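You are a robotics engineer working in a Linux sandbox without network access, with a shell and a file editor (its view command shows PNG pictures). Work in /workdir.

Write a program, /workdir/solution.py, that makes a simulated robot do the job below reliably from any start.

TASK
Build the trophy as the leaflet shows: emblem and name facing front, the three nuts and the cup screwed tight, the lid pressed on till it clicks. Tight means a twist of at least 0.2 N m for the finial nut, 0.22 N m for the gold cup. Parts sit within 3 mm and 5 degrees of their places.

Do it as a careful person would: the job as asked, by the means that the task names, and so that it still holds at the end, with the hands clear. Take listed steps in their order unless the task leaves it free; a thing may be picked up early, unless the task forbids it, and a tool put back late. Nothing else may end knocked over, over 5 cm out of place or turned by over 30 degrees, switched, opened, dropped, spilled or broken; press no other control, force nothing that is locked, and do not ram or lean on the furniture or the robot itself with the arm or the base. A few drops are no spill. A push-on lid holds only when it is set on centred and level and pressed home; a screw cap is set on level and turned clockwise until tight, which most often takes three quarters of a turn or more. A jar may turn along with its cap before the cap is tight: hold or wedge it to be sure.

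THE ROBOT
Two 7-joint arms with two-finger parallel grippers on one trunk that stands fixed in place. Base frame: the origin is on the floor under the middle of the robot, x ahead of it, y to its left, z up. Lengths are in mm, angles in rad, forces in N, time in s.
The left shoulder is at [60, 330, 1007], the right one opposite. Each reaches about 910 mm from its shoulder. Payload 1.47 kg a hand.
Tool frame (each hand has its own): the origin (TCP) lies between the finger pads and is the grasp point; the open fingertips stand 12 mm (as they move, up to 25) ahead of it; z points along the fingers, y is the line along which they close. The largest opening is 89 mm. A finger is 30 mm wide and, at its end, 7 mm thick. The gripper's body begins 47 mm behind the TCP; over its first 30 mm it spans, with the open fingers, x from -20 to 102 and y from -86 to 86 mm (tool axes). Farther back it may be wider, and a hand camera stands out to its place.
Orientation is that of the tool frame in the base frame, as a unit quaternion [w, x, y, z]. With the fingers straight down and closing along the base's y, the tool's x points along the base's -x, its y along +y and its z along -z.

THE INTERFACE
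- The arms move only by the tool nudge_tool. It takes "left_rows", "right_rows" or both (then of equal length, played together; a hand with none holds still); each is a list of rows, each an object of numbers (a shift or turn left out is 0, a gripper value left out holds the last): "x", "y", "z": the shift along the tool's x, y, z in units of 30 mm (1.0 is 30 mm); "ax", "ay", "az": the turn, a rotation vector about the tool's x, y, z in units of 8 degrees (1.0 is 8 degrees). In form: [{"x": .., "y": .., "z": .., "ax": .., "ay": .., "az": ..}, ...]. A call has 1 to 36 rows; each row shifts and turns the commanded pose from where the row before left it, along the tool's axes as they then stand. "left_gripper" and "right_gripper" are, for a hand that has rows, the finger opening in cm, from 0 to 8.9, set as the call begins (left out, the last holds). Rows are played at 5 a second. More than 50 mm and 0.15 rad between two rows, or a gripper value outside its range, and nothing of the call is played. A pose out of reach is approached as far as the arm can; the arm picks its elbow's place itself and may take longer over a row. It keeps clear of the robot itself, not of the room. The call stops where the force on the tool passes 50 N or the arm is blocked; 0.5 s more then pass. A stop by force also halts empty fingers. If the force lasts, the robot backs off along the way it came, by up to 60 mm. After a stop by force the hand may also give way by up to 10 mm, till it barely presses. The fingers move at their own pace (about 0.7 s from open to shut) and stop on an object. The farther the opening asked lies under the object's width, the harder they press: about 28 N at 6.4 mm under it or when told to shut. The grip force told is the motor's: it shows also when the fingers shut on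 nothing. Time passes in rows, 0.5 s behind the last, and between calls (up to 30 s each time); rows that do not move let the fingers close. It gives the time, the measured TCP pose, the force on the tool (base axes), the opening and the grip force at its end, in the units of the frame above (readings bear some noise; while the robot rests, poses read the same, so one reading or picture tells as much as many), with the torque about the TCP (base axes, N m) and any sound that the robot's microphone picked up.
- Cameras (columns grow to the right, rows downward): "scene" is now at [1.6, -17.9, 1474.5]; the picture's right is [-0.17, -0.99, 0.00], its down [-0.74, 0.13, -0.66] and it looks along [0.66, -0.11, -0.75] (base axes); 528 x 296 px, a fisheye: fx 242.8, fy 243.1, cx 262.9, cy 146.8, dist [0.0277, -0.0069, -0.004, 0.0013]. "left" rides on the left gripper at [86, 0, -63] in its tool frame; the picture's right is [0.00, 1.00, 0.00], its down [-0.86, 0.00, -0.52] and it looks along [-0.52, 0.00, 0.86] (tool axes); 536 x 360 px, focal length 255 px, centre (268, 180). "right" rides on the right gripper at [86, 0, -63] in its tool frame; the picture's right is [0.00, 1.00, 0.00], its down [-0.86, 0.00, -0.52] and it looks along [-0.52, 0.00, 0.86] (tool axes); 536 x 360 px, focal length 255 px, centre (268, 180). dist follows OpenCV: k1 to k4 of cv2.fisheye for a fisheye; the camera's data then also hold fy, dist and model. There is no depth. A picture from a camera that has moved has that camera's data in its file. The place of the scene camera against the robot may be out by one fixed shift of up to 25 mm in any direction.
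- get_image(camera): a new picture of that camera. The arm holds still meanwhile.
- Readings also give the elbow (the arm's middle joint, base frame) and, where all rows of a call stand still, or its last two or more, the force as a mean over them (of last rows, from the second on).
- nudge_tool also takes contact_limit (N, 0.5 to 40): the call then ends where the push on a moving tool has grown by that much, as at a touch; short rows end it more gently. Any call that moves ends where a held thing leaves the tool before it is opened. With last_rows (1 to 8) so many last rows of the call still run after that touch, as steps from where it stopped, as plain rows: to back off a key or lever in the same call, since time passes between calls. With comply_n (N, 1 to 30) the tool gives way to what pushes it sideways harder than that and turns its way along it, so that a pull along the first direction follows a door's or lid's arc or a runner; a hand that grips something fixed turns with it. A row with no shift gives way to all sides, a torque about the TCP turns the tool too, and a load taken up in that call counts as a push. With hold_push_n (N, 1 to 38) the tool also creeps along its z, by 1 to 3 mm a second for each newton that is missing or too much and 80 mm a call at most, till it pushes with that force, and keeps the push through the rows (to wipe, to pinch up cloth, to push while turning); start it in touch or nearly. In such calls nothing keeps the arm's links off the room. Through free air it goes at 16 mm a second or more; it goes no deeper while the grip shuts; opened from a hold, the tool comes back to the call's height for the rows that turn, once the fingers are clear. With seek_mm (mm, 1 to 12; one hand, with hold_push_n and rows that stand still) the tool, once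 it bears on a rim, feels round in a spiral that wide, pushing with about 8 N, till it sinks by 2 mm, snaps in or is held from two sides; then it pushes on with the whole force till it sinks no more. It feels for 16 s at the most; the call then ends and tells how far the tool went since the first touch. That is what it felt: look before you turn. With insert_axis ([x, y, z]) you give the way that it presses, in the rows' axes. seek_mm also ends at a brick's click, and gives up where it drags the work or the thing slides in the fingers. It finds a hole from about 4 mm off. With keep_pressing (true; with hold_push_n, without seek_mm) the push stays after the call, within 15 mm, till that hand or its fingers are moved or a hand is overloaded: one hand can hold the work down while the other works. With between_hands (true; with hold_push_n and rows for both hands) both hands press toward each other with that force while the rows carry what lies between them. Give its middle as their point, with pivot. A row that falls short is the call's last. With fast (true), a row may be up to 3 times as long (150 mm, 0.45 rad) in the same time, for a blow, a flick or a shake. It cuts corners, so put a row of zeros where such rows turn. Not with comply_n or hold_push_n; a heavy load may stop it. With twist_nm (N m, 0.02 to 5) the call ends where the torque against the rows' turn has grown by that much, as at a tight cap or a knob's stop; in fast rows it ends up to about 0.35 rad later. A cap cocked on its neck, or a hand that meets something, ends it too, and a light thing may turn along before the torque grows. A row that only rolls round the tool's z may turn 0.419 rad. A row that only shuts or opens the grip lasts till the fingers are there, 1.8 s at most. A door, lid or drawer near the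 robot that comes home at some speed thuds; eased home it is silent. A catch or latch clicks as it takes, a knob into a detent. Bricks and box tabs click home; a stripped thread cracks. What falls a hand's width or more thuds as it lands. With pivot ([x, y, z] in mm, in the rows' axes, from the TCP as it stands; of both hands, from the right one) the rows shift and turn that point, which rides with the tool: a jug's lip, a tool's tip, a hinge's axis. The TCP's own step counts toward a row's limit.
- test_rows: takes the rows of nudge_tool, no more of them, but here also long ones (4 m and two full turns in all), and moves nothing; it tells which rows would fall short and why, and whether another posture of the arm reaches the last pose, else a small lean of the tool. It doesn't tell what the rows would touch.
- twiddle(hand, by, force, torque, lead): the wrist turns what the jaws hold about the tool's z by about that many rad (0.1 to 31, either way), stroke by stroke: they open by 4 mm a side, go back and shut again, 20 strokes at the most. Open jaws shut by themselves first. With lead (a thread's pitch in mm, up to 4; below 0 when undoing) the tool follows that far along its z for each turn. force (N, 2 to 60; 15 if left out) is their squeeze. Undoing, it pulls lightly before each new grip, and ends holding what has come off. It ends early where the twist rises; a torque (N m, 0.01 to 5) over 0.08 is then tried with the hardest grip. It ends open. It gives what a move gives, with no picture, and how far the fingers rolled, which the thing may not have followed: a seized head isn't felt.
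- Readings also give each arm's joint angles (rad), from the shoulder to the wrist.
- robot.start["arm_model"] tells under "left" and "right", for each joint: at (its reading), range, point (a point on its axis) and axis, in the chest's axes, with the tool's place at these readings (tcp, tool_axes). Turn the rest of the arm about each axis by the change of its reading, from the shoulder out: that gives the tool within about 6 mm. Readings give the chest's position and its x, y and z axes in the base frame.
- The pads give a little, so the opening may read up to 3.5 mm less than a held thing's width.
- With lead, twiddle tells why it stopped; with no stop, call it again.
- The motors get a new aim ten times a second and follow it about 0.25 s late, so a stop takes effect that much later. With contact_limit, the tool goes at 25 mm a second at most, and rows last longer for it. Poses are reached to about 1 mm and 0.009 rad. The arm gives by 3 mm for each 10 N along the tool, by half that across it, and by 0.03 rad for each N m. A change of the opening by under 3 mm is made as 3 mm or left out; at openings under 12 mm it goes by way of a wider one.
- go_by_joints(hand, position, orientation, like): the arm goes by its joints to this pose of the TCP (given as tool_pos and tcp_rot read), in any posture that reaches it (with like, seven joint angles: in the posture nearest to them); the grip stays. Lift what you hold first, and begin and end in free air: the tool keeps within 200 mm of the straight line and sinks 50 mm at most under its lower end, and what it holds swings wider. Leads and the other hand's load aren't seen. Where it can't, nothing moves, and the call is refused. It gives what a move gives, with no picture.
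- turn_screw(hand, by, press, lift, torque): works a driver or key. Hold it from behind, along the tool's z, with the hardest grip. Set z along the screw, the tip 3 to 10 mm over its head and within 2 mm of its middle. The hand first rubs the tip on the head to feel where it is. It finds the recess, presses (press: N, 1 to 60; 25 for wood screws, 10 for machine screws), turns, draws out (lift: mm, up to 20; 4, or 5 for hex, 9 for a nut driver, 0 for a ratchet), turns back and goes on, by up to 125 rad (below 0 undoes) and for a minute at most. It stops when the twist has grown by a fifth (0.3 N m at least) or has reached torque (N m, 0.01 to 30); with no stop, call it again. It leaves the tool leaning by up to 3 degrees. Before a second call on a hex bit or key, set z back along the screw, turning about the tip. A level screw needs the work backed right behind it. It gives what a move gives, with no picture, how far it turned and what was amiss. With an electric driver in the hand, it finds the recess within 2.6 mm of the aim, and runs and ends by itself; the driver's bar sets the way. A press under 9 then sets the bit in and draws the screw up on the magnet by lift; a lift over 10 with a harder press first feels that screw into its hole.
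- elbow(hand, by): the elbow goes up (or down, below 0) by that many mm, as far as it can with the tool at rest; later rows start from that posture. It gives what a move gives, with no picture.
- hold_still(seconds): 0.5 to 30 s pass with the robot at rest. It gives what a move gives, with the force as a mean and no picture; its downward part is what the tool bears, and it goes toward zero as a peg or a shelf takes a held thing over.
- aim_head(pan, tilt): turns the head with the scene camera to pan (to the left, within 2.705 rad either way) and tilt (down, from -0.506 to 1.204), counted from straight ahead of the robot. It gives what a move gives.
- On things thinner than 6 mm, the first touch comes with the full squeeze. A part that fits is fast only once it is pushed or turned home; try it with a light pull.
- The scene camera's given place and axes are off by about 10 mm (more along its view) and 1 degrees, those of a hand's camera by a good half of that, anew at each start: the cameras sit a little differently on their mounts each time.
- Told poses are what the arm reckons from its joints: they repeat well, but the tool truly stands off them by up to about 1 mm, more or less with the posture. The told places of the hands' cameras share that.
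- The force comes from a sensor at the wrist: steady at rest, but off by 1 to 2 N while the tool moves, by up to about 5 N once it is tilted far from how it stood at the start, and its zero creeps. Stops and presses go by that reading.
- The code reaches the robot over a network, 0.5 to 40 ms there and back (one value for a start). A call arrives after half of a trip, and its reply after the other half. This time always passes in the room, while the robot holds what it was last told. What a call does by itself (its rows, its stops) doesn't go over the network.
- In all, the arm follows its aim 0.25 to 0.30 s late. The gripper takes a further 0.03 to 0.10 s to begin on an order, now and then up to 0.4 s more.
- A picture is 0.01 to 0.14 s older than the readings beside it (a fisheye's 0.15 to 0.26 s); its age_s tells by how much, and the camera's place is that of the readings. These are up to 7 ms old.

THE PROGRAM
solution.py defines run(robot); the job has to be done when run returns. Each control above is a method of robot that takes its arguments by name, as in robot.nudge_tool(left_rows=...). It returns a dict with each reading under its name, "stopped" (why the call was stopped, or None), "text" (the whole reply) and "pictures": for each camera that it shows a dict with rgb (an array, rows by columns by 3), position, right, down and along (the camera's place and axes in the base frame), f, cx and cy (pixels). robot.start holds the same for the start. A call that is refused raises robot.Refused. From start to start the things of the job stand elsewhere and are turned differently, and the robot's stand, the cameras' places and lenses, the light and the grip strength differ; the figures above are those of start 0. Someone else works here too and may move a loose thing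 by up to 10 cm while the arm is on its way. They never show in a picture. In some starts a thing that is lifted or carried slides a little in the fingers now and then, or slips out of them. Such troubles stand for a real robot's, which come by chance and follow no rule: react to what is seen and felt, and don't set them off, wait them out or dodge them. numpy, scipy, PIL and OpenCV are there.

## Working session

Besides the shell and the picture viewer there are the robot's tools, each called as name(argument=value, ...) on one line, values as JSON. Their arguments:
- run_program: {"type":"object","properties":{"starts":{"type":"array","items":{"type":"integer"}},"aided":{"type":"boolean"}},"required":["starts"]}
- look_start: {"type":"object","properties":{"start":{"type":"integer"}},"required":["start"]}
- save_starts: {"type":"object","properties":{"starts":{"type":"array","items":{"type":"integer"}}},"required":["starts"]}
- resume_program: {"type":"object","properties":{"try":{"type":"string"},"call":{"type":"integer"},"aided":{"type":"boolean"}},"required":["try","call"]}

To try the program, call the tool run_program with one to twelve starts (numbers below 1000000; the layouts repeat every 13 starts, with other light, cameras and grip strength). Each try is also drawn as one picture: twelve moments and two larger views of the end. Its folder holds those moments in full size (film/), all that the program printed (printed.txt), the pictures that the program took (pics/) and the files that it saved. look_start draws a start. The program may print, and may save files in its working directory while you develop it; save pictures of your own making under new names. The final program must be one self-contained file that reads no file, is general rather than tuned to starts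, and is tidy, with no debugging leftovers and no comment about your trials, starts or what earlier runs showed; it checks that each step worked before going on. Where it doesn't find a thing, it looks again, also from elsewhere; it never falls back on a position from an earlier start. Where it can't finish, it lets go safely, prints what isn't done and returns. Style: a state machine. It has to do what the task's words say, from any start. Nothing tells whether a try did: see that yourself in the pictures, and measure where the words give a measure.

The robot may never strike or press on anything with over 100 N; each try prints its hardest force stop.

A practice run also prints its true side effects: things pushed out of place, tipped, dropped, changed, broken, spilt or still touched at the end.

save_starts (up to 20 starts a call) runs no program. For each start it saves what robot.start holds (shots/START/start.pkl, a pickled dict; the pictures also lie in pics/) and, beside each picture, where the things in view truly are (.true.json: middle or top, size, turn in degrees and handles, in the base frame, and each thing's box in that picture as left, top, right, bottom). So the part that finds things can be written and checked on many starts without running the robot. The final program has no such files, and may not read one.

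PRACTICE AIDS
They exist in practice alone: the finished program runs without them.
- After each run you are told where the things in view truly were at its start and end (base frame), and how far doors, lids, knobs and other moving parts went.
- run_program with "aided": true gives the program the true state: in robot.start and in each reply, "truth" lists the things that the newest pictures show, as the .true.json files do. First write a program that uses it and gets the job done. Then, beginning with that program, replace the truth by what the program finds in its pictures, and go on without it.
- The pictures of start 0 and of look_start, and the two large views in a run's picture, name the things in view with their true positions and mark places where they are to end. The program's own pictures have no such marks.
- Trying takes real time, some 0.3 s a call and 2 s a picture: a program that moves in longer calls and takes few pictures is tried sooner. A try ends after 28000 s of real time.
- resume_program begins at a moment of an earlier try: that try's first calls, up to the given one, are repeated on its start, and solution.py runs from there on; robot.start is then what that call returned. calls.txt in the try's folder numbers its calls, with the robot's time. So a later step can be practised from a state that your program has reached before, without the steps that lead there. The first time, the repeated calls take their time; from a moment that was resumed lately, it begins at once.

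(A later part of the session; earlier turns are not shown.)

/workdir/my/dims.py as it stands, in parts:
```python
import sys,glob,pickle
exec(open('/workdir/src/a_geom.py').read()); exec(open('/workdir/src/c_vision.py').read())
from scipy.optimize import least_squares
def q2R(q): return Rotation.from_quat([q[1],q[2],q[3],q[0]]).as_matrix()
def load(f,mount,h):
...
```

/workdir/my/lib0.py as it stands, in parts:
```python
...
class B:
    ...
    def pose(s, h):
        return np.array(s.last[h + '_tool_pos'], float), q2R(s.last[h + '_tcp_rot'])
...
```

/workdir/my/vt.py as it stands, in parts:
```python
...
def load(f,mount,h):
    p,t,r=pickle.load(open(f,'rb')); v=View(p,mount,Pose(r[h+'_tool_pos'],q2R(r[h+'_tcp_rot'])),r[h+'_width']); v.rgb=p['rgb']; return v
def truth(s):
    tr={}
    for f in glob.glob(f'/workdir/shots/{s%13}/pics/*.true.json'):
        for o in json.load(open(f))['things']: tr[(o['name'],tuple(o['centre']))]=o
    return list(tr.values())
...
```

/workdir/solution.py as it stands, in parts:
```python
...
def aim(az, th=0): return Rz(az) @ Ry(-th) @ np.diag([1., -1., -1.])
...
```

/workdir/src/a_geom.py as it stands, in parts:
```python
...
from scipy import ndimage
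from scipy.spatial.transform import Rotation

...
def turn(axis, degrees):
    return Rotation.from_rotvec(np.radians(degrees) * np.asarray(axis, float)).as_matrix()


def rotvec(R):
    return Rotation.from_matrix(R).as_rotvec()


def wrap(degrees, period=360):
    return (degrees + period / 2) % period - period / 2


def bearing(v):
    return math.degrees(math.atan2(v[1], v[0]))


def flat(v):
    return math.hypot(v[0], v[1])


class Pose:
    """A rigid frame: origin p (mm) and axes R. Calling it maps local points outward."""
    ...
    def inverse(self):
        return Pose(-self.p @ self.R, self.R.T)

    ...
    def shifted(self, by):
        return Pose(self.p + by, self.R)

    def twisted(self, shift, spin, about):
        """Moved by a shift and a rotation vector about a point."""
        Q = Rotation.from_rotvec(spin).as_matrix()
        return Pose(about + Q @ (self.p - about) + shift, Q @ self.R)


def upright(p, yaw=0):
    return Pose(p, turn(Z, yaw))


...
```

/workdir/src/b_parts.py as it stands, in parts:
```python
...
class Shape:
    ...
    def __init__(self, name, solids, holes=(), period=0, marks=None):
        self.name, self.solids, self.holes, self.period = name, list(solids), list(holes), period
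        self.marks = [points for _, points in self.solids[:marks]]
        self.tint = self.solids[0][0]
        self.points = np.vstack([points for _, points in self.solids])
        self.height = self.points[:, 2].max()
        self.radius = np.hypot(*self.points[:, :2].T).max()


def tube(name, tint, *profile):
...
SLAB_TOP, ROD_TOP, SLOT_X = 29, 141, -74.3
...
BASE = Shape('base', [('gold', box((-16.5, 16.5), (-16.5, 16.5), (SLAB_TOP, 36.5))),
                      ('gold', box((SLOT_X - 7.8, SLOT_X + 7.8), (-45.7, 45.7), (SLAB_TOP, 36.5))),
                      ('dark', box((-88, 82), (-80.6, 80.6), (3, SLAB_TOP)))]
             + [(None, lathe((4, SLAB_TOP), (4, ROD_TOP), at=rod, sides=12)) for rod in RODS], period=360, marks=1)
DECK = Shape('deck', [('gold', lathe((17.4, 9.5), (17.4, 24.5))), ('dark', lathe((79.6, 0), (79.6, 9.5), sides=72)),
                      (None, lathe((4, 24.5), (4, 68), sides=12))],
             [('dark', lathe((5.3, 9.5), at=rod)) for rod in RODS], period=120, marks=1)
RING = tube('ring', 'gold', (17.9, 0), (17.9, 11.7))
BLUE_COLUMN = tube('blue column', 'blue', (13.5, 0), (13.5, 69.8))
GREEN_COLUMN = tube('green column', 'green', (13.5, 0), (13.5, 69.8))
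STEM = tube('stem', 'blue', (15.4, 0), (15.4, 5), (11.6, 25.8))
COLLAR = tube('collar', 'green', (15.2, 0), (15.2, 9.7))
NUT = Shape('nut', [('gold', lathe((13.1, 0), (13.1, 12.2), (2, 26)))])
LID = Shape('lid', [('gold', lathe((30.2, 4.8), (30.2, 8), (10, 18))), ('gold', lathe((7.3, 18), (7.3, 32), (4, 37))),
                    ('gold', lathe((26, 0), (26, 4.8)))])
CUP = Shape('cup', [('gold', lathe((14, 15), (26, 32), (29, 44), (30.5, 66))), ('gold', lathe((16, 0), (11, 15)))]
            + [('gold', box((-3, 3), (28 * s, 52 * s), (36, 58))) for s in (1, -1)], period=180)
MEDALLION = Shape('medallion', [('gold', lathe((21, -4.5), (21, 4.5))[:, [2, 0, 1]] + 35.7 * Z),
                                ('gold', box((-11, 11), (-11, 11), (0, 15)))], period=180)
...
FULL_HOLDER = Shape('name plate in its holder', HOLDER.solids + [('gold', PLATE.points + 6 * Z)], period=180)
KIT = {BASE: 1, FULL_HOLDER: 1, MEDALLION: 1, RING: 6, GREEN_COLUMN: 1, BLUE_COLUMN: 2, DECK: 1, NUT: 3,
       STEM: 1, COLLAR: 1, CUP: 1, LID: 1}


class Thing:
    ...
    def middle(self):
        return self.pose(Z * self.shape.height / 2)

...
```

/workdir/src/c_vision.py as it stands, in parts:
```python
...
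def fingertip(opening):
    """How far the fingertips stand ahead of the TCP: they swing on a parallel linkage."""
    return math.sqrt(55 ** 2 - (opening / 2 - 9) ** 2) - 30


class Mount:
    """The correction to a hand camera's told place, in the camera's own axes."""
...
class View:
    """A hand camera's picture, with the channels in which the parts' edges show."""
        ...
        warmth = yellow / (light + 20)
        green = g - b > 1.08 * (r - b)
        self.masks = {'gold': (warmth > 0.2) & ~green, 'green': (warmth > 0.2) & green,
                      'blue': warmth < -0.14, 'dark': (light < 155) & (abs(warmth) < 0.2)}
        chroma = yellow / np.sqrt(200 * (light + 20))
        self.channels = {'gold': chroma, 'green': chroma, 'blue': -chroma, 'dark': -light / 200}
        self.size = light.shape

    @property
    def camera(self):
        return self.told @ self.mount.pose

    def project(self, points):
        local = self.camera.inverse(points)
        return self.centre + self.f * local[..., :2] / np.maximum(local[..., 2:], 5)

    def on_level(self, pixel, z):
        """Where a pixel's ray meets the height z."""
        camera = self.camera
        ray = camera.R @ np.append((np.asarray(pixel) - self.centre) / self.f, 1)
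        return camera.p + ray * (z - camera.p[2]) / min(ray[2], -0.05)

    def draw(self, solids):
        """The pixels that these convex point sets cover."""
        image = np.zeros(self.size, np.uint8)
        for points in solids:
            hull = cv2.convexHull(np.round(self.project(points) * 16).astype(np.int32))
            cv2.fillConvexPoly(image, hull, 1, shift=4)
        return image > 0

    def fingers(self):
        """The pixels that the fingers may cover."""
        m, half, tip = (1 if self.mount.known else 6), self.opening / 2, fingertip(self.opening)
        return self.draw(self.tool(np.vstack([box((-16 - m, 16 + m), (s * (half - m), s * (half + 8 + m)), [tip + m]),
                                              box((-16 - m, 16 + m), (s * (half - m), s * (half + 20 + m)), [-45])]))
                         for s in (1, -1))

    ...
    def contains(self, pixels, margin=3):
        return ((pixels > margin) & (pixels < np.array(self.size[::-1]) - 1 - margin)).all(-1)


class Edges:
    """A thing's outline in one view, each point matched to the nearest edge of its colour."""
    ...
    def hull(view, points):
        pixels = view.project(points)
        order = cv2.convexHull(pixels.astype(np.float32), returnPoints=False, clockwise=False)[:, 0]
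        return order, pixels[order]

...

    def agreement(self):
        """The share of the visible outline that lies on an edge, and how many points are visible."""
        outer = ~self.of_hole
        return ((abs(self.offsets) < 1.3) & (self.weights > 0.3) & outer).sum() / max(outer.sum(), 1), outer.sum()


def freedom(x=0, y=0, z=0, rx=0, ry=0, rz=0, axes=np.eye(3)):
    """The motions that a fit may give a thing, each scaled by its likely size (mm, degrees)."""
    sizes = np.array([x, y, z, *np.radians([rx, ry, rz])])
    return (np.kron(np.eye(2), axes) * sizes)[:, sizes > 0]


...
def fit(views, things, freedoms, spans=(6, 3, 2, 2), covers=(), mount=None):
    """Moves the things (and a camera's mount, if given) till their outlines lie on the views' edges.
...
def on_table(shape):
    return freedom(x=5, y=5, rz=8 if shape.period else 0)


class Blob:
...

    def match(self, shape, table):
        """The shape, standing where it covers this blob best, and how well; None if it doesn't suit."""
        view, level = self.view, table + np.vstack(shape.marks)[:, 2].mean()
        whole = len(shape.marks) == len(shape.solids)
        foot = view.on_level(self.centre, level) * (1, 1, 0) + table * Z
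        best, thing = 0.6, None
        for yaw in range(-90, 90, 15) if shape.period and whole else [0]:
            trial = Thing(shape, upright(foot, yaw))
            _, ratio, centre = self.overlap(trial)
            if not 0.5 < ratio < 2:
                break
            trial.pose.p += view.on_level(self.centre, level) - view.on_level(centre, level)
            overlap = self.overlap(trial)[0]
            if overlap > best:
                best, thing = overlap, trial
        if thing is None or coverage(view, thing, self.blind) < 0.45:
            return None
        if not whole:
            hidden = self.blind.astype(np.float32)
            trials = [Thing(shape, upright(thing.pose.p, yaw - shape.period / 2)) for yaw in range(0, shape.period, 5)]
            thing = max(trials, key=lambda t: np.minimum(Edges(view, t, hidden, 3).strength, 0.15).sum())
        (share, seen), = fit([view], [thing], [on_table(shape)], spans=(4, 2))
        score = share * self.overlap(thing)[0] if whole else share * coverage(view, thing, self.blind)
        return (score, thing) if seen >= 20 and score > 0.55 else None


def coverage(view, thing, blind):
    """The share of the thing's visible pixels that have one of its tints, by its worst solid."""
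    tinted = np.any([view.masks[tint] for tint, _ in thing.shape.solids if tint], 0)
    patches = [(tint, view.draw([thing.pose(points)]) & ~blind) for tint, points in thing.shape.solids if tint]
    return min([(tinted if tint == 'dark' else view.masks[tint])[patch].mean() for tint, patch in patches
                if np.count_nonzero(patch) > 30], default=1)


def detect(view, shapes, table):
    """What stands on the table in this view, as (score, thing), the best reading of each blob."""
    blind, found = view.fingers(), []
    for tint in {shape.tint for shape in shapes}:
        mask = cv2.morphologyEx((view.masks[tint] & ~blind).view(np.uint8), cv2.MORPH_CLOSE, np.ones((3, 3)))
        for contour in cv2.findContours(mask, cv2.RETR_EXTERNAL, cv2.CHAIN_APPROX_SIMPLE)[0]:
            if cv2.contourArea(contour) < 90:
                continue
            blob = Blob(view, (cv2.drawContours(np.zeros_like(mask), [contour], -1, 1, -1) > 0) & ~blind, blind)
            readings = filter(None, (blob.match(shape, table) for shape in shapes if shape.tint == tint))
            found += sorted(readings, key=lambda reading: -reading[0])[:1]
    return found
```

View /workdir/my/v.png

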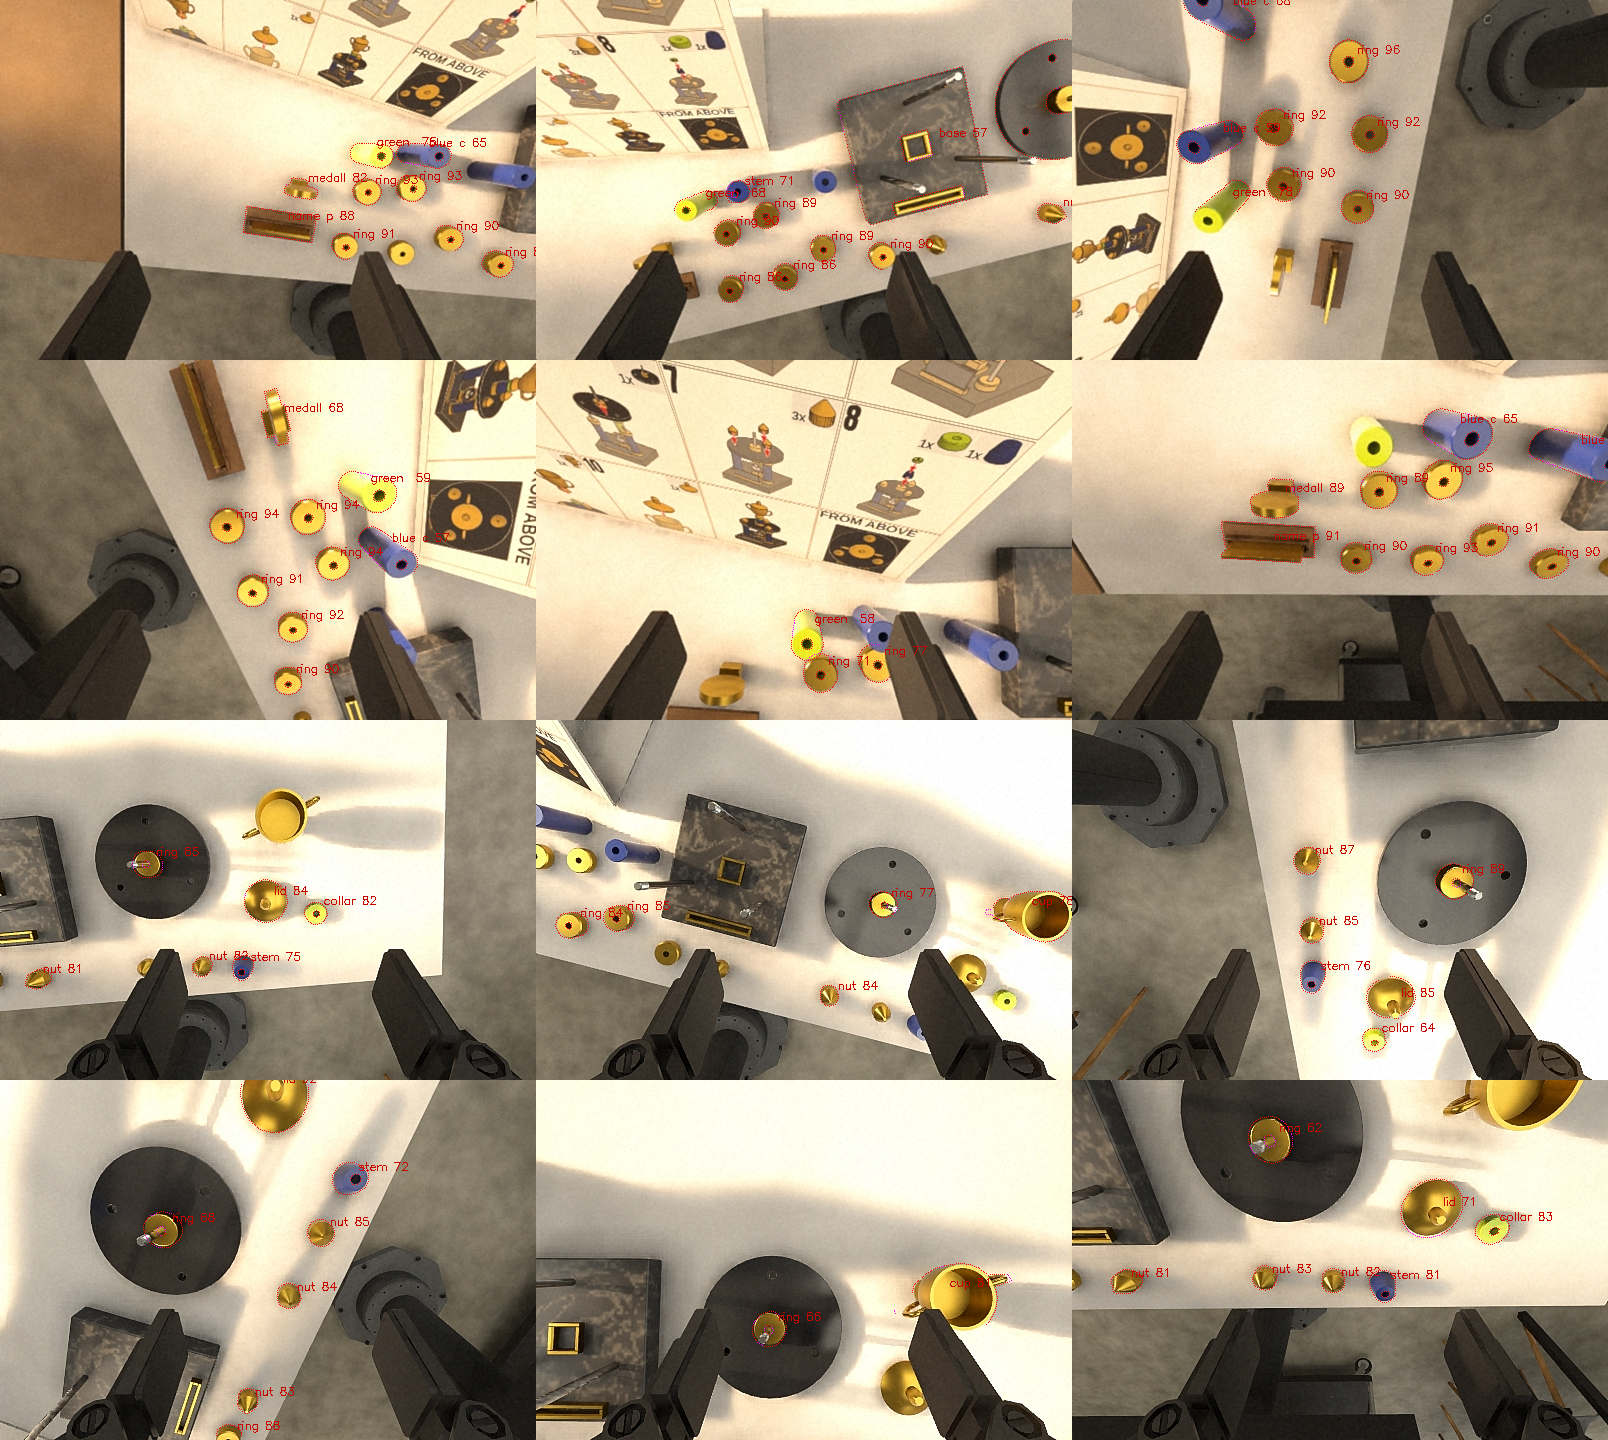

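```bash
cd /workdir/src && python3 - <<'E'
s=open('c_vision.py').read()
a=s.index("    def match(self, shape, table):"); b=s.index("def detect(")
s=s[:a]+'''    def match(self, shape, table):
        """The shape, standing where it covers this blob best, and how well; None if it doesn't suit."""
        view, level = self.view, table + np.vstack(shape.marks)[:, 2].mean()
        whole = len(shape.marks) == len(shape.solids)
        foot = view.on_level(self.centre, level) * (1, 1, 0) + table * Z
        best, thing = 0.5 if whole else 0.3, None
        for yaw in range(-90, 90, 15) if shape.period and whole else [0]:
            trial = Thing(shape, upright(foot, yaw))
            _, ratio, centre = self.overlap(trial)
            if not 0.3 < ratio < 3.3:
                break
            trial.pose.p += view.on_level(self.centre, level) - view.on_level(centre, level)
            overlap = self.overlap(trial)[0]
            if overlap > best:
                best, thing = overlap, trial
        if thing is None or coverage(view, thing, self.blind) < 0.55:
            return None
        if not whole:
            hidden = self.blind.astype(np.float32)
            fit([view], [thing], [freedom(x=5, y=5)], spans=(8, 4) if shape is DECK else (3,))
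            trials = [Thing(shape, upright(thing.pose.p, yaw - shape.period / 2)) for yaw in range(0, shape.period, 5)]
            thing = max(trials, key=lambda t: Edges(view, t, hidden, 3).response())
        (share, seen), = fit([view], [thing], [on_table(shape)], spans=(7, 4, 2))
        score = (share + (self.overlap(thing)[0] if whole else coverage(view, thing, self.blind))) / 2
        return (score + (not whole), thing) if seen >= 20 and score > 0.7 else None


def coverage(view, thing, blind):
    """The share of the thing's visible pixels that have one of its tints."""
    tinted = np.any([view.masks[tint] for tint, _ in thing.shape.solids if tint], 0)
    patch = view.draw(thing.pose(points) for tint, points in thing.shape.solids if tint) & ~blind
    return np.count_nonzero(tinted & patch) / max(np.count_nonzero(patch), 1)


'''+s[b:]
s=s.replace('''    def agreement(self):''','''    def response(self):
        """How much edge lies near the outline."""
        return (np.minimum(self.strength, 0.12) * np.where(self.of_hole, 3, 1)).sum()

    def agreement(self):''')
s+='''

def gather(views, shapes, table):
    """The things that the views show: (thing, {view: where that view alone puts it}), the surest first."""
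    groups = []
    sightings = [(score, thing, view) for view in views for score, thing in detect(view, shapes, table)]
    for _, thing, view in sorted(sightings, key=lambda sighting: -sighting[0]):
        for first, places in groups:
            if first.shape is thing.shape and view not in places and flat(first.middle - thing.middle) < 24:
                places[view] = thing.middle
                break
        else:
            groups.append((thing, {view: thing.middle}))
    return groups


def calibrate(views, table):
    """Sets a hand camera's mount so that its views agree. Returns the table's height, None if they don't."""
    mount = views[0].mount
    groups = [group for group in gather(views, KIT, table) if len(group[1]) > 1 and group[0].shape in LANDMARKS]
    if len(groups) < 3:
        return None
    sights = [(view, i, view.project(p)) for i, (_, places) in enumerate(groups) for view, p in places.items()]
    middles = np.array([thing.middle for thing, _ in groups])

    def misfit(x):
        mount.pose = Pose().twisted(x[:3], x[3:6] / 300, np.zeros(3))
        points = middles + np.c_[x[6:].reshape(-1, 2), np.zeros(len(middles))]
        return np.concatenate([view.project(points[i]) - pixel for view, i, pixel in sights] + [x / 8])

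    x = least_squares(misfit, np.zeros(6 + 2 * len(groups)), loss='soft_l1').x
    misfit(x)
    things = [Thing(thing.shape, thing.pose.shifted((*shift, 0))) for (thing, _), shift in zip(groups, x[6:].reshape(-1, 2))]
    scores = fit(views, things, [freedom(x=5, y=5, z=3)] * len(things), spans=(4, 3, 2), mount=mount)
    things = [thing for thing, (share, _) in zip(things, scores) if share > 0.65]
    if len(things) < 3:
        return None
    mount.known = True
    table = np.median([thing.pose.p[2] for thing in things])
    for thing in things:
        thing.pose.p[2] = table
    fit(views, things, [freedom(x=5, y=5)] * len(things), spans=(2, 2), mount=mount)
    return table


def survey(views, shapes, table):
    """The things on which the views agree, the best first; none of them overlap."""
    rated = []
    for thing, places in gather(views, shapes, table):
        fit(list(places), [thing], [on_table(thing.shape)], spans=(3, 2))
        (share, _), = fit(views, [thing], [on_table(thing.shape)], spans=(2,))
        if share > 0.5:
            rated.append((share + 0.05 * min(len(places), 4) + (thing.shape in (BASE, DECK)), thing))
    things = []
    for _, thing in sorted(rated, key=lambda pair: -pair[0]):
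        if all(flat(thing.middle - other.middle) > (70 if other.shape in (BASE, DECK) else 20) for other in things):
            things.append(thing)
    return things
'''
open('c_vision.py','w').write(s)
s=open('a_geom.py').read()
s=s.replace("from scipy.spatial","from scipy.optimize import least_squares\nfrom scipy.spatial"); open('a_geom.py','w').write(s)
s=open('b_parts.py').read()
s=s.replace("CUP: 1, LID: 1}\n","CUP: 1, LID: 1}\nLANDMARKS = RING, GREEN_COLUMN, BLUE_COLUMN, NUT, STEM, COLLAR, LID\n"); open('b_parts.py','w').write(s)
E
cat > /workdir/my/vs.py <<'E'
from vt import *
from collections import Counter
def one(s):
    out=[]; VV=[]; tz=[]
    for h in ('left','right'):
        m=Mount(); V=[load(f'/workdir/runs/010_start{s}/{h[0]}{i:02d}.pkl',m,h) for i in range(6)]
        z=calibrate(V,740); tz.append(z); VV.append(V)
        out.append('%s z=%.2f %s %s'%(h[0],z,m.pose.p.round(1),np.degrees(rotvec(m.pose.R)).round(2)))
    table=np.mean(tz); T=survey(VV[0]+VV[1],KIT,table)
    c=Counter(t.shape for t in T); out.append('wrong counts '+str({k.name:c[k] for k in KIT if c[k]!=KIT[k]}))
    tr=truth(s); E=[]
    for o in tr:
        d=[t.middle[:2]-o['centre'][:2] for t in T]; k=np.argmin([flat(x) for x in d]); E.append(d[k])
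        if flat(d[k])>1.5: out.append('  off %s %s %s'%(o['name'],T[k].shape.name,d[k].round(1)))
    out.append('  mean err %s'%np.median(E,0).round(2))
    for t in T:
        if t.shape in (BASE,DECK,CUP,MEDALLION,FULL_HOLDER): out[-1]+=' | %s %s %.1f'%(t.shape.name[:4],t.pose.p[:2].round(1),t.pose.yaw)
    rec=Counter(); tot=Counter(); fp=[]
    for vi,v in enumerate(VV[0]+VV[1]):
        F=[t for _,t in detect(v,KIT,table)]; fing=v.fingers()
        for t in T:
            P=v.project(t.pose(t.shape.points))
            if not v.contains(P).all() or (v.draw(t.solids)&fing).any(): continue
            tot[t.shape.name]+=1
            if not any(f.shape is t.shape and flat(f.middle-t.middle)<3 and abs(wrap(f.pose.yaw-t.pose.yaw,t.shape.period or 1))<6 for f in F): rec[t.shape.name[:8]+'@%d'%vi]+=1
        fp+=[f.shape.name[:8]+'@%d'%vi for f in F if not any(f.shape is t.shape and flat(f.middle-t.middle)<5 for t in T)]
    out.append('  missed %s of %d; false %s'%(list(rec),sum(tot.values()),fp))
    return '%d '%s+' '.join(out[:3])+'\n'+'\n'.join(out[3:])
if __name__=='__main__':
    from multiprocessing import Pool
    cv2.setNumThreads(1)
    for r in Pool(2).imap(one,[int(a) for a in sys.argv[1:]] or [0,1,2,3,4,5,6,8,9,11]): print(r,flush=True)
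E
cd /workdir/my; time OMP_NUM_THREADS=1 python3 vs.py
```

```text
0 l z=740.70 [ 3.2 -2.3 -1.3] [ 0.34  0.76 -0.26] r z=740.45 [-5.4  2.4 -4.4] [-0.71 -0.2  -0.14] wrong counts {}
  off name plate name plate in its holder [1.2 1.2]
  mean err [0.45 0.04] | deck [ 746.8 -228.2] 7.3 | base [746.2 -25.6] -0.1 | meda [800.6 346.4] -29.6 | cup [ 862.1 -427.6] 20.7 | name [666.2 366.2] -4.2
  missed ['medallio@0', 'ring@0', 'blue col@1', 'name pla@2', 'ring@5'] of 85; false ['stem@1', 'nut@4', 'nut@5']
1 l z=744.85 [-2.  -0.8 -9.5] [-0.27 -0.    0.05] r z=740.54 [ 6.6 -0.7 -8.9] [-0.34  0.14 -0.01] wrong counts {}
  mean err [-0.28  0.28] | deck [ 743.2 -233.1] -10.0 | base [745.4 -25.3] -0.0 | cup [ 781.4 -423.1] -15.5 | meda [745.9 369.8] 7.5 | name [631.6 416.2] 18.4
  missed ['blue col@0', 'name pla@2', 'ring@7'] of 78; false ['stem@0', 'nut@0', 'nut@1', 'ring@4', 'name pla@5', 'ring@6']
2 l z=739.39 [ 3.9 -0.8  1.7] [ 0.35 -0.03  0.15] r z=740.29 [ 1.9 -4.   5.5] [0.5  1.14 0.01] wrong counts {}
  mean err [0.26 0.51] | deck [ 763.3 -229.4] -11.2 | base [745.6 -24.3] 0.0 | meda [721.1 358.4] 2.7 | cup [ 852.1 -416.2] 26.8 | name [655.5 388.2] -8.7
  missed ['blue col@0', 'blue col@1', 'name pla@2', 'blue col@5', 'ring@7'] of 82; false ['stem@1']
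3 l z=739.91 [-5.2  0.9  5.5] [ 0.14 -0.19 -0.1 ] r z=739.39 [ 2.9 -0.8  4.2] [0.06 0.1  0.51] wrong counts {}
  off gold ring ring [-1.3 -1. ]
  mean err [-0.35 -0.37] | deck [ 745.6 -222. ] 2.2 | base [745.1 -25.3] 0.0 | meda [781.9 300.6] -20.9 | cup [ 839.9 -421.3] -13.3 | name [631.1 409.7] 22.6
  missed ['name pla@2', 'medallio@3'] of 81; false ['nut@2', 'ring@4', 'collar@7', 'nut@7']
4 l z=739.10 [-2.  -5.1 -3.6] [-0.81  0.05 -0.  ] r z=740.98 [ -0.4  -3.3 -10.3] [-0.55  0.26  0.42] wrong counts {'nut': 4}
  off finial nut nut [-1.4  1. ]
  mean err [0.14 0.19] | deck [ 740.6 -229.7] -8.2 | base [745.4 -24.1] 0.2 | meda [746.7 364.7] 19.3 | name [652.9 353.2] 0.9 | cup [ 912.8 -278.3] -19.1
  missed ['green co@1', 'medallio@1', 'nut@1', 'name pla@2', 'ring@7'] of 82; false ['collar@1', 'nut@2', 'nut@3', 'ring@9']
5 l z=740.49 [0.7 2.4 1.8] [-0.59 -0.16  0.67] r z=740.85 [-3.8 -6.5  9.7] [ 0.29 -0.12 -0.68] wrong counts {'nut': 4}
  off name plate name plate in its holder [ 1.8 -0.1]
  mean err [-0.01 -0.19] | deck [ 782.1 -225.7] 6.6 | base [745.7 -25.4] 0.0 | meda [698.5 375.5] 6.4 | name [610.8 384.9] -20.5 | cup [ 890.4 -413.4] 54.6
  missed ['blue col@0', 'medallio@2', 'blue col@5', 'ring@7', 'blue col@7', 'cup@10'] of 86; false ['medallio@0', 'medallio@0', 'nut@2', 'nut@3']
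6 l z=740.12 [-9.   1.7 14.3] [ 0.24 -0.3  -0.78] r z=740.03 [-1.5 -5.4 -7.6] [0.42 0.42 0.43] wrong counts {'nut': 4}
  off gold ring ring [-0.9 -1.3]
  mean err [-0.09 -0.65] | deck [ 871.2 -214.2] 2.6 | base [745.5 -25.6] -0.0 | meda [736.1 371.5] -8.8 | cup [ 842.9 -376.4] -15.7 | name [650.8 392.1] 20.3
  missed ['blue col@0', 'name pla@2', 'blue col@5', 'ring@7', 'blue col@7', 'deck@10'] of 89; false ['nut@2', 'stem@3', 'nut@3', 'cup@4', 'name pla@10']
8 l z=740.41 [ 7.5 -4.9 -1.5] [ 0.2  -0.02 -0.18] r z=740.70 [-5.1  1.1 -8.6] [-0.21 -0.25  0.01] wrong counts {}
  mean err [-0.14 -0.11] | deck [ 753.5 -236.6] -0.2 | base [745.8 -25.6] 0.1 | meda [689.7 351. ] -4.0 | cup [ 792.6 -418.1] 21.3 | name [631.7 372.2] -3.7
  missed ['blue col@1', 'medallio@4', 'ring@7'] of 81; false ['stem@1', 'nut@2', 'nut@4']
9 l z=739.33 [-2.8 -2.1 -4.6] [ 0.72 -0.27  0.22] r z=741.53 [-8.3  4.1 12.4] [ 0.36 -0.12  0.51] wrong counts {'name plate in its holder': 2, 'nut': 4}
  off name plate name plate in its holder [1.5 0.5]
  off finial nut nut [-0.1  2.2]
  mean err [-0.07  0.28] | deck [ 787.5 -232.9] -8.6 | base [745.6 -24.4] 0.1 | meda [677.9 323. ] -3.1 | cup [ 828.7 -399.6] 7.2 | name [608.5 396.5] -14.2 | name [603.8 617. ] -90.0
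  missed ['blue col@0', 'blue col@1', 'name pla@2', 'blue col@5', 'ring@7', 'blue col@7'] of 81; false ['stem@1', 'nut@2', 'nut@3']
11 l z=739.73 [-2.8  6.9  0.2] [-0.13 -0.25 -0.25] r z=740.69 [-4.5 -1.1 -5.5] [ 0.59  0.11 -0.22] wrong counts {'nut': 4, 'collar': 2}
  mean err [-0.52  0.24] | deck [ 740.2 -240.3] 2.0 | base [745.8 -24.8] 0.1 | meda [749.3 343. ] 14.1 | cup [ 893.8 -347.6] 9.7 | name [655.4 363.2] -9.2
  missed ['blue col@0', 'blue col@1', 'name pla@2', 'blue col@7'] of 81; false ['stem@1', 'nut@2', 'nut@3', 'nut@7']
real	2m39.189s
user	5m5.399s
sys	0m1.007s
```

```bash
cd /workdir/src && cat > d_arm.py <<'E'


# ---------------------------------------------------------------- the arms

class Trouble(Exception):
    """A step went wrong, in a way that a fresh look and another try may mend."""


def pointing(azimuth, tilt=0):
    """Tool axes: fingers down, the camera toward the azimuth, the fingertips swung toward it by the tilt."""
    return turn(Z, azimuth) @ turn(Y, -tilt) @ np.diag([1.0, -1, -1])


def azimuth_of(pose):
    return wrap(bearing(pose.R[:, 1]) + 90)


def between(a, b, share):
    """A pose on the way from a to b; the wrist never rolls through the back, where its joint ends."""
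    first, last = azimuth_of(a), azimuth_of(b)
    A, B = turn(Z, -first) @ a.R, turn(Z, -last) @ b.R
    rest = A @ Rotation.from_rotvec(share * rotvec(A.T @ B)).as_matrix()
    return Pose(a.p + share * (b.p - a.p), turn(Z, first + share * (last - first)) @ rest)


def hand_boxes(opening):
    """The hand as boxes in the tool's frame (middles, half sizes); y counts as its absolute value."""
    half, tip = opening / 2, fingertip(opening)
    spans = np.array([[(-16, 16), (half, half + 8), (tip - 15, tip)],
                      [(-16, 16), (half, half + 14), (tip - 38, tip - 15)],
                      [(-16, 16), (half, half + 26), (tip - 52, tip - 38)],
                      [(-16, 16), (half, half + 38), (tip - 60, tip - 52)],
                      [(-15, 15), (half, half + 50), (tip - 100, tip - 60)],
                      [(-20, 20), (-53, 53), (-77, -47)],
                      [(20, 106), (-16, 16), (-100, -47)],
                      [(-40, 40), (-53, 53), (-260, -77)]])
    return spans.mean(2), np.diff(spans, axis=2)[..., 0] / 2


def clearance(tool, opening, points):
    """The least distance from the hand to the points."""
    local = tool.inverse(points)
    local = local[(abs(local[:, :2]) < 135).all(1) & (local[:, 2] < 55)]
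    local[:, 1] = abs(local[:, 1])
    middles, halves = hand_boxes(opening)
    beyond = abs(local[:, None] - middles) - halves
    distances = np.linalg.norm(np.maximum(beyond, 0), axis=2) + np.minimum(beyond.max(2), 0)
    return distances.min(initial=25)


class Arm:
    """One arm: its readings, the pose it was last told, its camera and what it holds."""

    POSTURE = [0, -0.2, 0, 2.0, 0, 1.2, 0]

    def __init__(self, robot, name):
        self.robot, self.name, self.side = robot, name, 1 if name == 'left' else -1
        self.shoulder = np.array([60, 330 * self.side, 1007])
        self.rest = Pose((440, 330 * self.side, 1040), pointing(0))
        self.mount = Mount()
        self.load = None  # the held thing, with its pose in the tool's frame
        self.read(robot.start)
        self.aim = self.pose

    def read(self, reply):
        w, x, y, z = reply[self.name + '_tcp_rot']
        self.pose = Pose(reply[self.name + '_tool_pos'], Rotation.from_quat([x, y, z, w]).as_matrix())
        self.opening, self.joints = reply[self.name + '_width'], reply[self.name + '_joint angles']
        self.force, self.moment = np.array(reply[self.name + '_force']), np.array(reply[self.name + '_moment'])
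        self.stopped, self.text = reply['stopped'], reply['text']

    def look(self):
        return View(self.robot.get_image(camera=self.name)['pictures'][self.name], self.mount, self.pose, self.opening)

    def slack(self, pose):
        """How far (mm) a pose lies inside the arm's reach, with the wrist kept bent the usual way."""
        along, out = pose.R[:, 2], (pose.p - self.shoulder) * (1, 1, 0)
        across = out - (out @ along) * along
        wrist = pose.p - 246.6 * along - 76 * across / np.linalg.norm(across) - self.shoulder
        span = np.linalg.norm(wrist)
        drop = math.acos(np.clip((351.2 ** 2 + span ** 2 - 297.6 ** 2) / (2 * 351.2 * span), -1, 1))
        drop += math.radians(12.75) - math.atan2(wrist[2], flat(wrist))
        under = -math.sin(drop) * wrist * (1, 1, 0) / flat(wrist) - math.cos(drop) * Z
        return min(638 - span, 3 * (math.degrees(math.asin(along @ under)) - 8))

    def radial(self, point):
        return bearing(point - self.shoulder)

    def play(self, poses, grip=None, **options):
        """Plays one row for each pose; says whether all were played."""
        for first in range(0, len(poses), 36):
            rows = []
            for pose in poses[first:first + 36]:
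                step = self.aim.inverse @ pose
                values = (*step.p / 30, *rotvec(step.R) / math.radians(8))
                rows.append(dict(zip(('x', 'y', 'z', 'ax', 'ay', 'az'), map(float, values))))
                self.aim = pose
            if grip is not None:
                options[self.name + '_gripper'] = float(np.clip(grip, 0, 89)) / 10
            self.read(self.robot.nudge_tool(**{self.name + '_rows': rows}, **options))
            off = np.linalg.norm(self.pose.p - self.aim.p) + 100 * np.linalg.norm(rotvec(self.aim.R.T @ self.pose.R))
            if self.stopped or off > 12 or 'hold_push_n' in options:
                self.aim = self.pose
                return not self.stopped and (off <= 12 or 'hold_push_n' in options)
        return True

    def line(self, goal, step, start=None):
        """Poses from the start to the goal, at most a step (mm) apart."""
        start = start or self.aim
        swing = abs(azimuth_of(goal) - azimuth_of(start))
        bend = math.degrees(np.linalg.norm(rotvec(between(start, goal, 0.01).R.T @ start.R))) * 100
        count = math.ceil(max(np.linalg.norm(goal.p - start.p) / step, max(swing, bend) / 7.5, 1))
        return [between(start, goal, (i + 1) / count) for i in range(count)]

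    def move(self, *goals, step=30, grip=None):
        """Goes through free air, by straight lines."""
        poses = []
        for goal in goals:
            poses += self.line(goal, step, poses[-1] if poses else None)
        if not self.play(poses, grip):
            raise Trouble(f'the {self.name} arm was stopped on its way: {self.stopped or "out of reach"}')
        self.aim = between(self.aim, self.pose, 0.3)

    def settle(self, goal, within=0.6):
        """Goes to a pose nearby and takes out what the joints' friction leaves over."""
        self.move(goal, step=12)
        for _ in range(3):
            miss, skew = goal.p - self.pose.p, rotvec(goal.R @ self.pose.R.T)
            if flat(miss) < within and np.linalg.norm(skew) < 0.01:
                break
            self.play([self.aim.twisted(0.7 * miss, 0.5 * skew, self.aim.p)])

    def lower(self, by, force, step=2.5):
        """Goes straight down till it has gone so far or meets the force; says whether it met it."""
        return not self.play(self.line(self.aim.shifted(-by * Z), step), contact_limit=force)

    def set_grip(self, opening):
        self.play([self.aim], opening)

    def go_by_joints(self, pose):
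        x, y, z, w = map(float, Rotation.from_matrix(pose.R).as_quat())
        self.read(self.robot.go_by_joints(hand=self.name, position=pose.p.tolist(), orientation=[w, x, y, z],
                                          like=self.POSTURE))
        self.aim = self.pose
E
python3 - <<'E'
s=open('b_parts.py').read()
s=s.replace('''        self.radius = np.hypot(*self.points[:, :2].T).max()
''','''        self.radius = np.hypot(*self.points[:, :2].T).max()
        self.skin = np.vstack([skin(points) for _, points in self.solids])
''')
s=s.replace('''    @property
    def solids(self):''','''    @property
    def skin(self):
        return self.pose(self.shape.skin)

    @property
    def solids(self):''')
open('b_parts.py','w').write(s)
s=open('a_geom.py').read()
s=s.replace("from scipy.spatial.transform","from scipy.spatial import ConvexHull, cKDTree\nfrom scipy.spatial.transform")
s+='''

def skin(points, spacing=4):
    """Points spread over the surface of the points' convex hull."""
    spread = [points]
    for corners in points[ConvexHull(points).simplices]:
        n = math.ceil(np.linalg.norm(corners - np.roll(corners, 1, 0), axis=1).max() / spacing)
        i, j = np.triu_indices(n + 1)
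        spread.append(np.c_[i, j - i, n - j] @ corners / n)
    spread = np.vstack(spread)
    return spread[np.unique(np.round(spread / spacing), axis=0, return_index=True)[1]]
'''
open('a_geom.py','w').write(s)
E
cat > /workdir/my/dev.py <<'E'


# ---------------------------------------------------------------- development only
import pickle, os
class Logged:
    def __init__(s, robot, n=0):
        s._r = robot; s.n = n; s.start = robot.start; s.Refused = robot.Refused; s.last = {}; s.f = open('log.txt', 'a')
    def note(s, *a): print(*a, file=s.f, flush=True)
    def __getattr__(s, name):
        def call(**kw):
            r = getattr(s._r, name)(**kw); s.n += 1
            if name == 'get_image':
                pickle.dump((r['pictures'][kw['camera']], None, s.last), open('p%04d_%s.pkl' % (s.n, kw['camera']), 'wb')); s.note(s.n, 'picture', kw['camera'])
            elif 'left_tool_pos' in r:
                s.last = {k: v for k, v in r.items() if k != 'pictures'}
                h = kw.get('hand') or ('left' if 'left_rows' in kw else 'right')
                o = {k: (len(v) if k.endswith('rows') else np.round(v, 2).tolist()) for k, v in kw.items() if k not in ('hand', 'orientation', 'like')}
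                s.note(s.n, name[:5], h[0], ' '.join('%s=%s' % (k.replace(h + '_', ''), v) for k, v in o.items()), '->', r[h + '_tool_pos'], 'F', r[h + '_force'], 'Mz', r[h + '_moment'][2], 'w', r[h + '_width'], 'j6', r[h + '_joint angles'][5], 't', r['t'], r['stopped'] or '', '|', words(r))
            return r
        return call
def words(r):
    import re
    return ' '.join(l for l in r['text'].split('\n') if not re.match(r'(t|left_\w+|right_\w+|left_joint angles|right_joint angles|chest \w+|head pan, tilt):', l))[:400]
E
cat > /workdir/my/build.sh <<'E'
#!/bin/sh
cd /workdir; cat src/a_geom.py src/b_parts.py src/c_vision.py src/d_arm.py "$@" > solution.py; python3 -c "import ast;ast.parse(open('/workdir/solution.py').read())"
E
chmod +x /workdir/my/build.sh
cat > /workdir/my/x1.py <<'E'

def grasp_pose(part, az, tilt, width, low, back=4):
    R = pointing(az, tilt); t = fingertip(width)
    # the part's axis crosses the fingertips' edge at x = -back
    edge = part.p + Z * (low + (16 - back) * math.sin(math.radians(tilt)))
    return Pose(edge - R @ (-back, 0, t), R)
def pick(a, r, thing, az, tilt, width, low, back=4):
    g = grasp_pose(thing.pose, az, tilt, width, low, back)
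    top = max(a.aim.p[2], 900)
    a.move(Pose((*a.aim.p[:2], top), a.aim.R), Pose((*g.p[:2], top), g.R), g.shifted(55 * Z), grip=width + 22)
    v = a.look(); p0 = thing.pose.p.copy(); sc = fit([v], [thing], [on_table(thing.shape)])
    r.note('relook', thing.shape.name, sc, (thing.pose.p - p0).round(2), thing.pose.yaw)
    g = grasp_pose(thing.pose, az, tilt, width, low, back)
    a.settle(g.shifted(8 * Z)); a.lower(8, 6, 4)
    a.set_grip(width - 8)
    a.load = Thing(thing.shape, a.pose.inverse @ thing.pose)
    a.move(a.aim.shifted(40 * Z), step=15)
    inhand(a, r)
def inhand(a, r):
    v = a.look(); t = Thing(a.load.shape, a.pose @ a.load.pose)
    sc = fit([v], [t], [freedom(x=2, y=.5, z=1, ry=2, rz=3 if t.shape.period else 0, axes=a.pose.R)], spans=(8, 4, 2))
    new = a.pose.inverse @ t.pose
    r.note('in hand', sc, (new.p - a.load.pose.p).round(2), np.degrees(rotvec(new.R @ a.load.pose.R.T)).round(1))
    a.load.pose = new
    return v
def put(a, r, xy, az):
    R = turn(Z, az - azimuth_of(a.aim)) @ a.aim.R
    g = Pose(np.array([*xy, 740]) - R @ a.load.pose.p, R)
    a.move(Pose((*a.aim.p[:2], 880), a.aim.R), Pose((*g.p[:2], 880), g.R), g.shifted(5 * Z)); a.lower(8, 4, 1.5)
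    a.set_grip(a.opening + 14); a.move(a.aim.shifted(80 * Z)); a.load = None
def run(robot):
    r = Logged(robot); L, Rr = arms = Arm(r, 'left'), Arm(r, 'right'); V = []
    for a in arms: a.go_by_joints(a.rest)
    for a in arms:
        vs = []
        for p, az, th in [([690,400,1010],5,22),([720,140,1010],-15,25),([640,230,930],-85,12),([640,260,930],70,12),([780,280,930],0,34),([690,300,930],0,0)]:
            a.move(Pose([p[0], p[1] * a.side, p[2]], pointing(az * a.side, th)), step=45); vs.append(a.look())
        a.move(a.rest, step=45); r.note(calibrate(vs, 740)); V += vs
    T = survey(V, KIT, 740)
    for t in T: r.note(t.shape.name, t.pose.p.round(1), round(t.pose.yaw, 1))
    near = lambda sh, xy: min((t for t in T if t.shape is sh), key=lambda t: flat(t.pose.p[:2] - xy))
    t = near(RING, (610, 43)); pick(L, r, t, -27, 12, 35, 1.5); put(L, r, (600, 330), 0); t.pose.p[:2] = 600, 330; L.move(L.rest)
    t = near(NUT, (596, -123)); pick(Rr, r, t, 60, 0, 26, 2, 0); put(Rr, r, (600, -440), 0); t.pose.p[:2] = 600, -440
    base = near(BASE, (745, -25)); a = Rr
    g = Pose(base.pose((SLOT_X, 0, SLAB_TOP + 1 + fingertip(15))), pointing(-90))
    a.move(Pose((*a.aim.p[:2], 930), a.aim.R), Pose((*g.p[:2], 930), g.R), grip=30)
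    v = a.look(); r.note('base', fit([v], [base], [on_table(BASE)]), base.pose.p, base.pose.yaw)
    g = Pose(base.pose((SLOT_X, 0, SLAB_TOP + 1 + fingertip(15))), pointing(-90 + base.pose.yaw))
    r.note('clear', clearance(g, 30, base.skin[base.skin[:, 2] > 780]), a.slack(g))
    a.move(g.shifted(25 * Z)); a.settle(g.shifted(10 * Z)); a.lower(10, 6, 3); a.set_grip(5); a.look()
    d = np.array([635, -55, 740]) - base.pose.p
    for k in range(3): a.play(a.line(a.aim.shifted(d / 3), 6))
    a.set_grip(30); a.move(a.aim.shifted(130 * Z)); base.pose.p += d
    v = a.look(); r.note('base', fit([v], [base], [on_table(BASE)], spans=(14, 8, 4, 2)), base.pose.p, base.pose.yaw)
    a.move(a.rest)
    pickle.dump((r.n, [(t.shape.name, t.pose.p, t.pose.R) for t in T], [(a.mount.pose.p, a.mount.pose.R) for a in arms]), open('state.pkl', 'wb'))
E
cd /workdir; my/build.sh my/dev.py my/x1.py
```

```text
(no output)
```

run_program(starts=[0])

```text
start 0: the program ran to its end; ended at 128 s after 66 calls; force stops 0; side effects: cup foot0 on the floor; picture: runs/011_start0/film.png
truly, at the start (base frame, mm): gold ring middle [610.0, 43.0, 746.0], turned -80.0 degrees; gold ring middle [735.0, 105.0, 746.0], turned -94.0 degrees; blue column middle [805.0, 133.0, 775.0], turned -73.0 degrees; gold ring middle [643.0, 120.0, 746.0], turned -88.0 degrees; gold ring middle [604.0, 177.0, 746.0], turned -105.0 degrees; blue column middle [742.0, 160.0, 775.0], turned -92.0 degrees; gold ring middle [590.0, 259.0, 746.0], turned -96.0 degrees; gold ring middle [687.0, 255.0, 746.0], turned -69.0 degrees; green column middle [768.0, 261.0, 775.0], turned -88.0 degrees; emblem medallion middle [800.0, 346.0, 768.0], turned -120.0 degrees; name plate middle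 [665.0, 365.0, 763.0], turned -94.0 degrees; trophy deck middle [747.0, -228.0, 774.0], turned -83.0 degrees; cup stem middle [612.0, -295.0, 753.0], turned -101.0 degrees; finial nut middle [596.0, -123.0, 753.0], turned -65.0 degrees; finial nut middle [594.0, -182.0, 753.0], turned -85.0 degrees; finial nut middle [592.0, -243.0, 753.0], turned -113.0 degrees
truly, at the end (base frame, mm): gold ring middle [948.0, -231.0, 17.0], turned -147.0 degrees; gold ring middle [735.0, 105.0, 746.0], turned -94.0 degrees; blue column middle [805.0, 133.0, 775.0], turned -73.0 degrees; gold ring middle [643.0, 120.0, 746.0], turned -88.0 degrees; gold ring middle [604.0, 177.0, 746.0], turned -105.0 degrees; blue column middle [742.0, 160.0, 775.0], turned -92.0 degrees; gold ring middle [590.0, 259.0, 746.0], turned -96.0 degrees; gold ring middle [687.0, 255.0, 746.0], turned -69.0 degrees; green column middle [768.0, 261.0, 775.0], turned -88.0 degrees; emblem medallion middle [800.0, 346.0, 768.0], turned -120.0 degrees; name plate middle [665.0, 365.0, 763.0], turned -94.0 degrees; trophy deck middle [747.0, -228.0, 774.0], turned -83.0 degrees; cup stem middle [612.0, -295.0, 753.0], turned -101.0 degrees; finial nut middle [601.0, -439.0, 753.0], turned -124.0 degrees; gold cup middle [862.0, -428.0, 773.0], turned -69.0 degrees; cup lid middle [746.0, -378.0, 758.0], turned -119.0 degrees
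```

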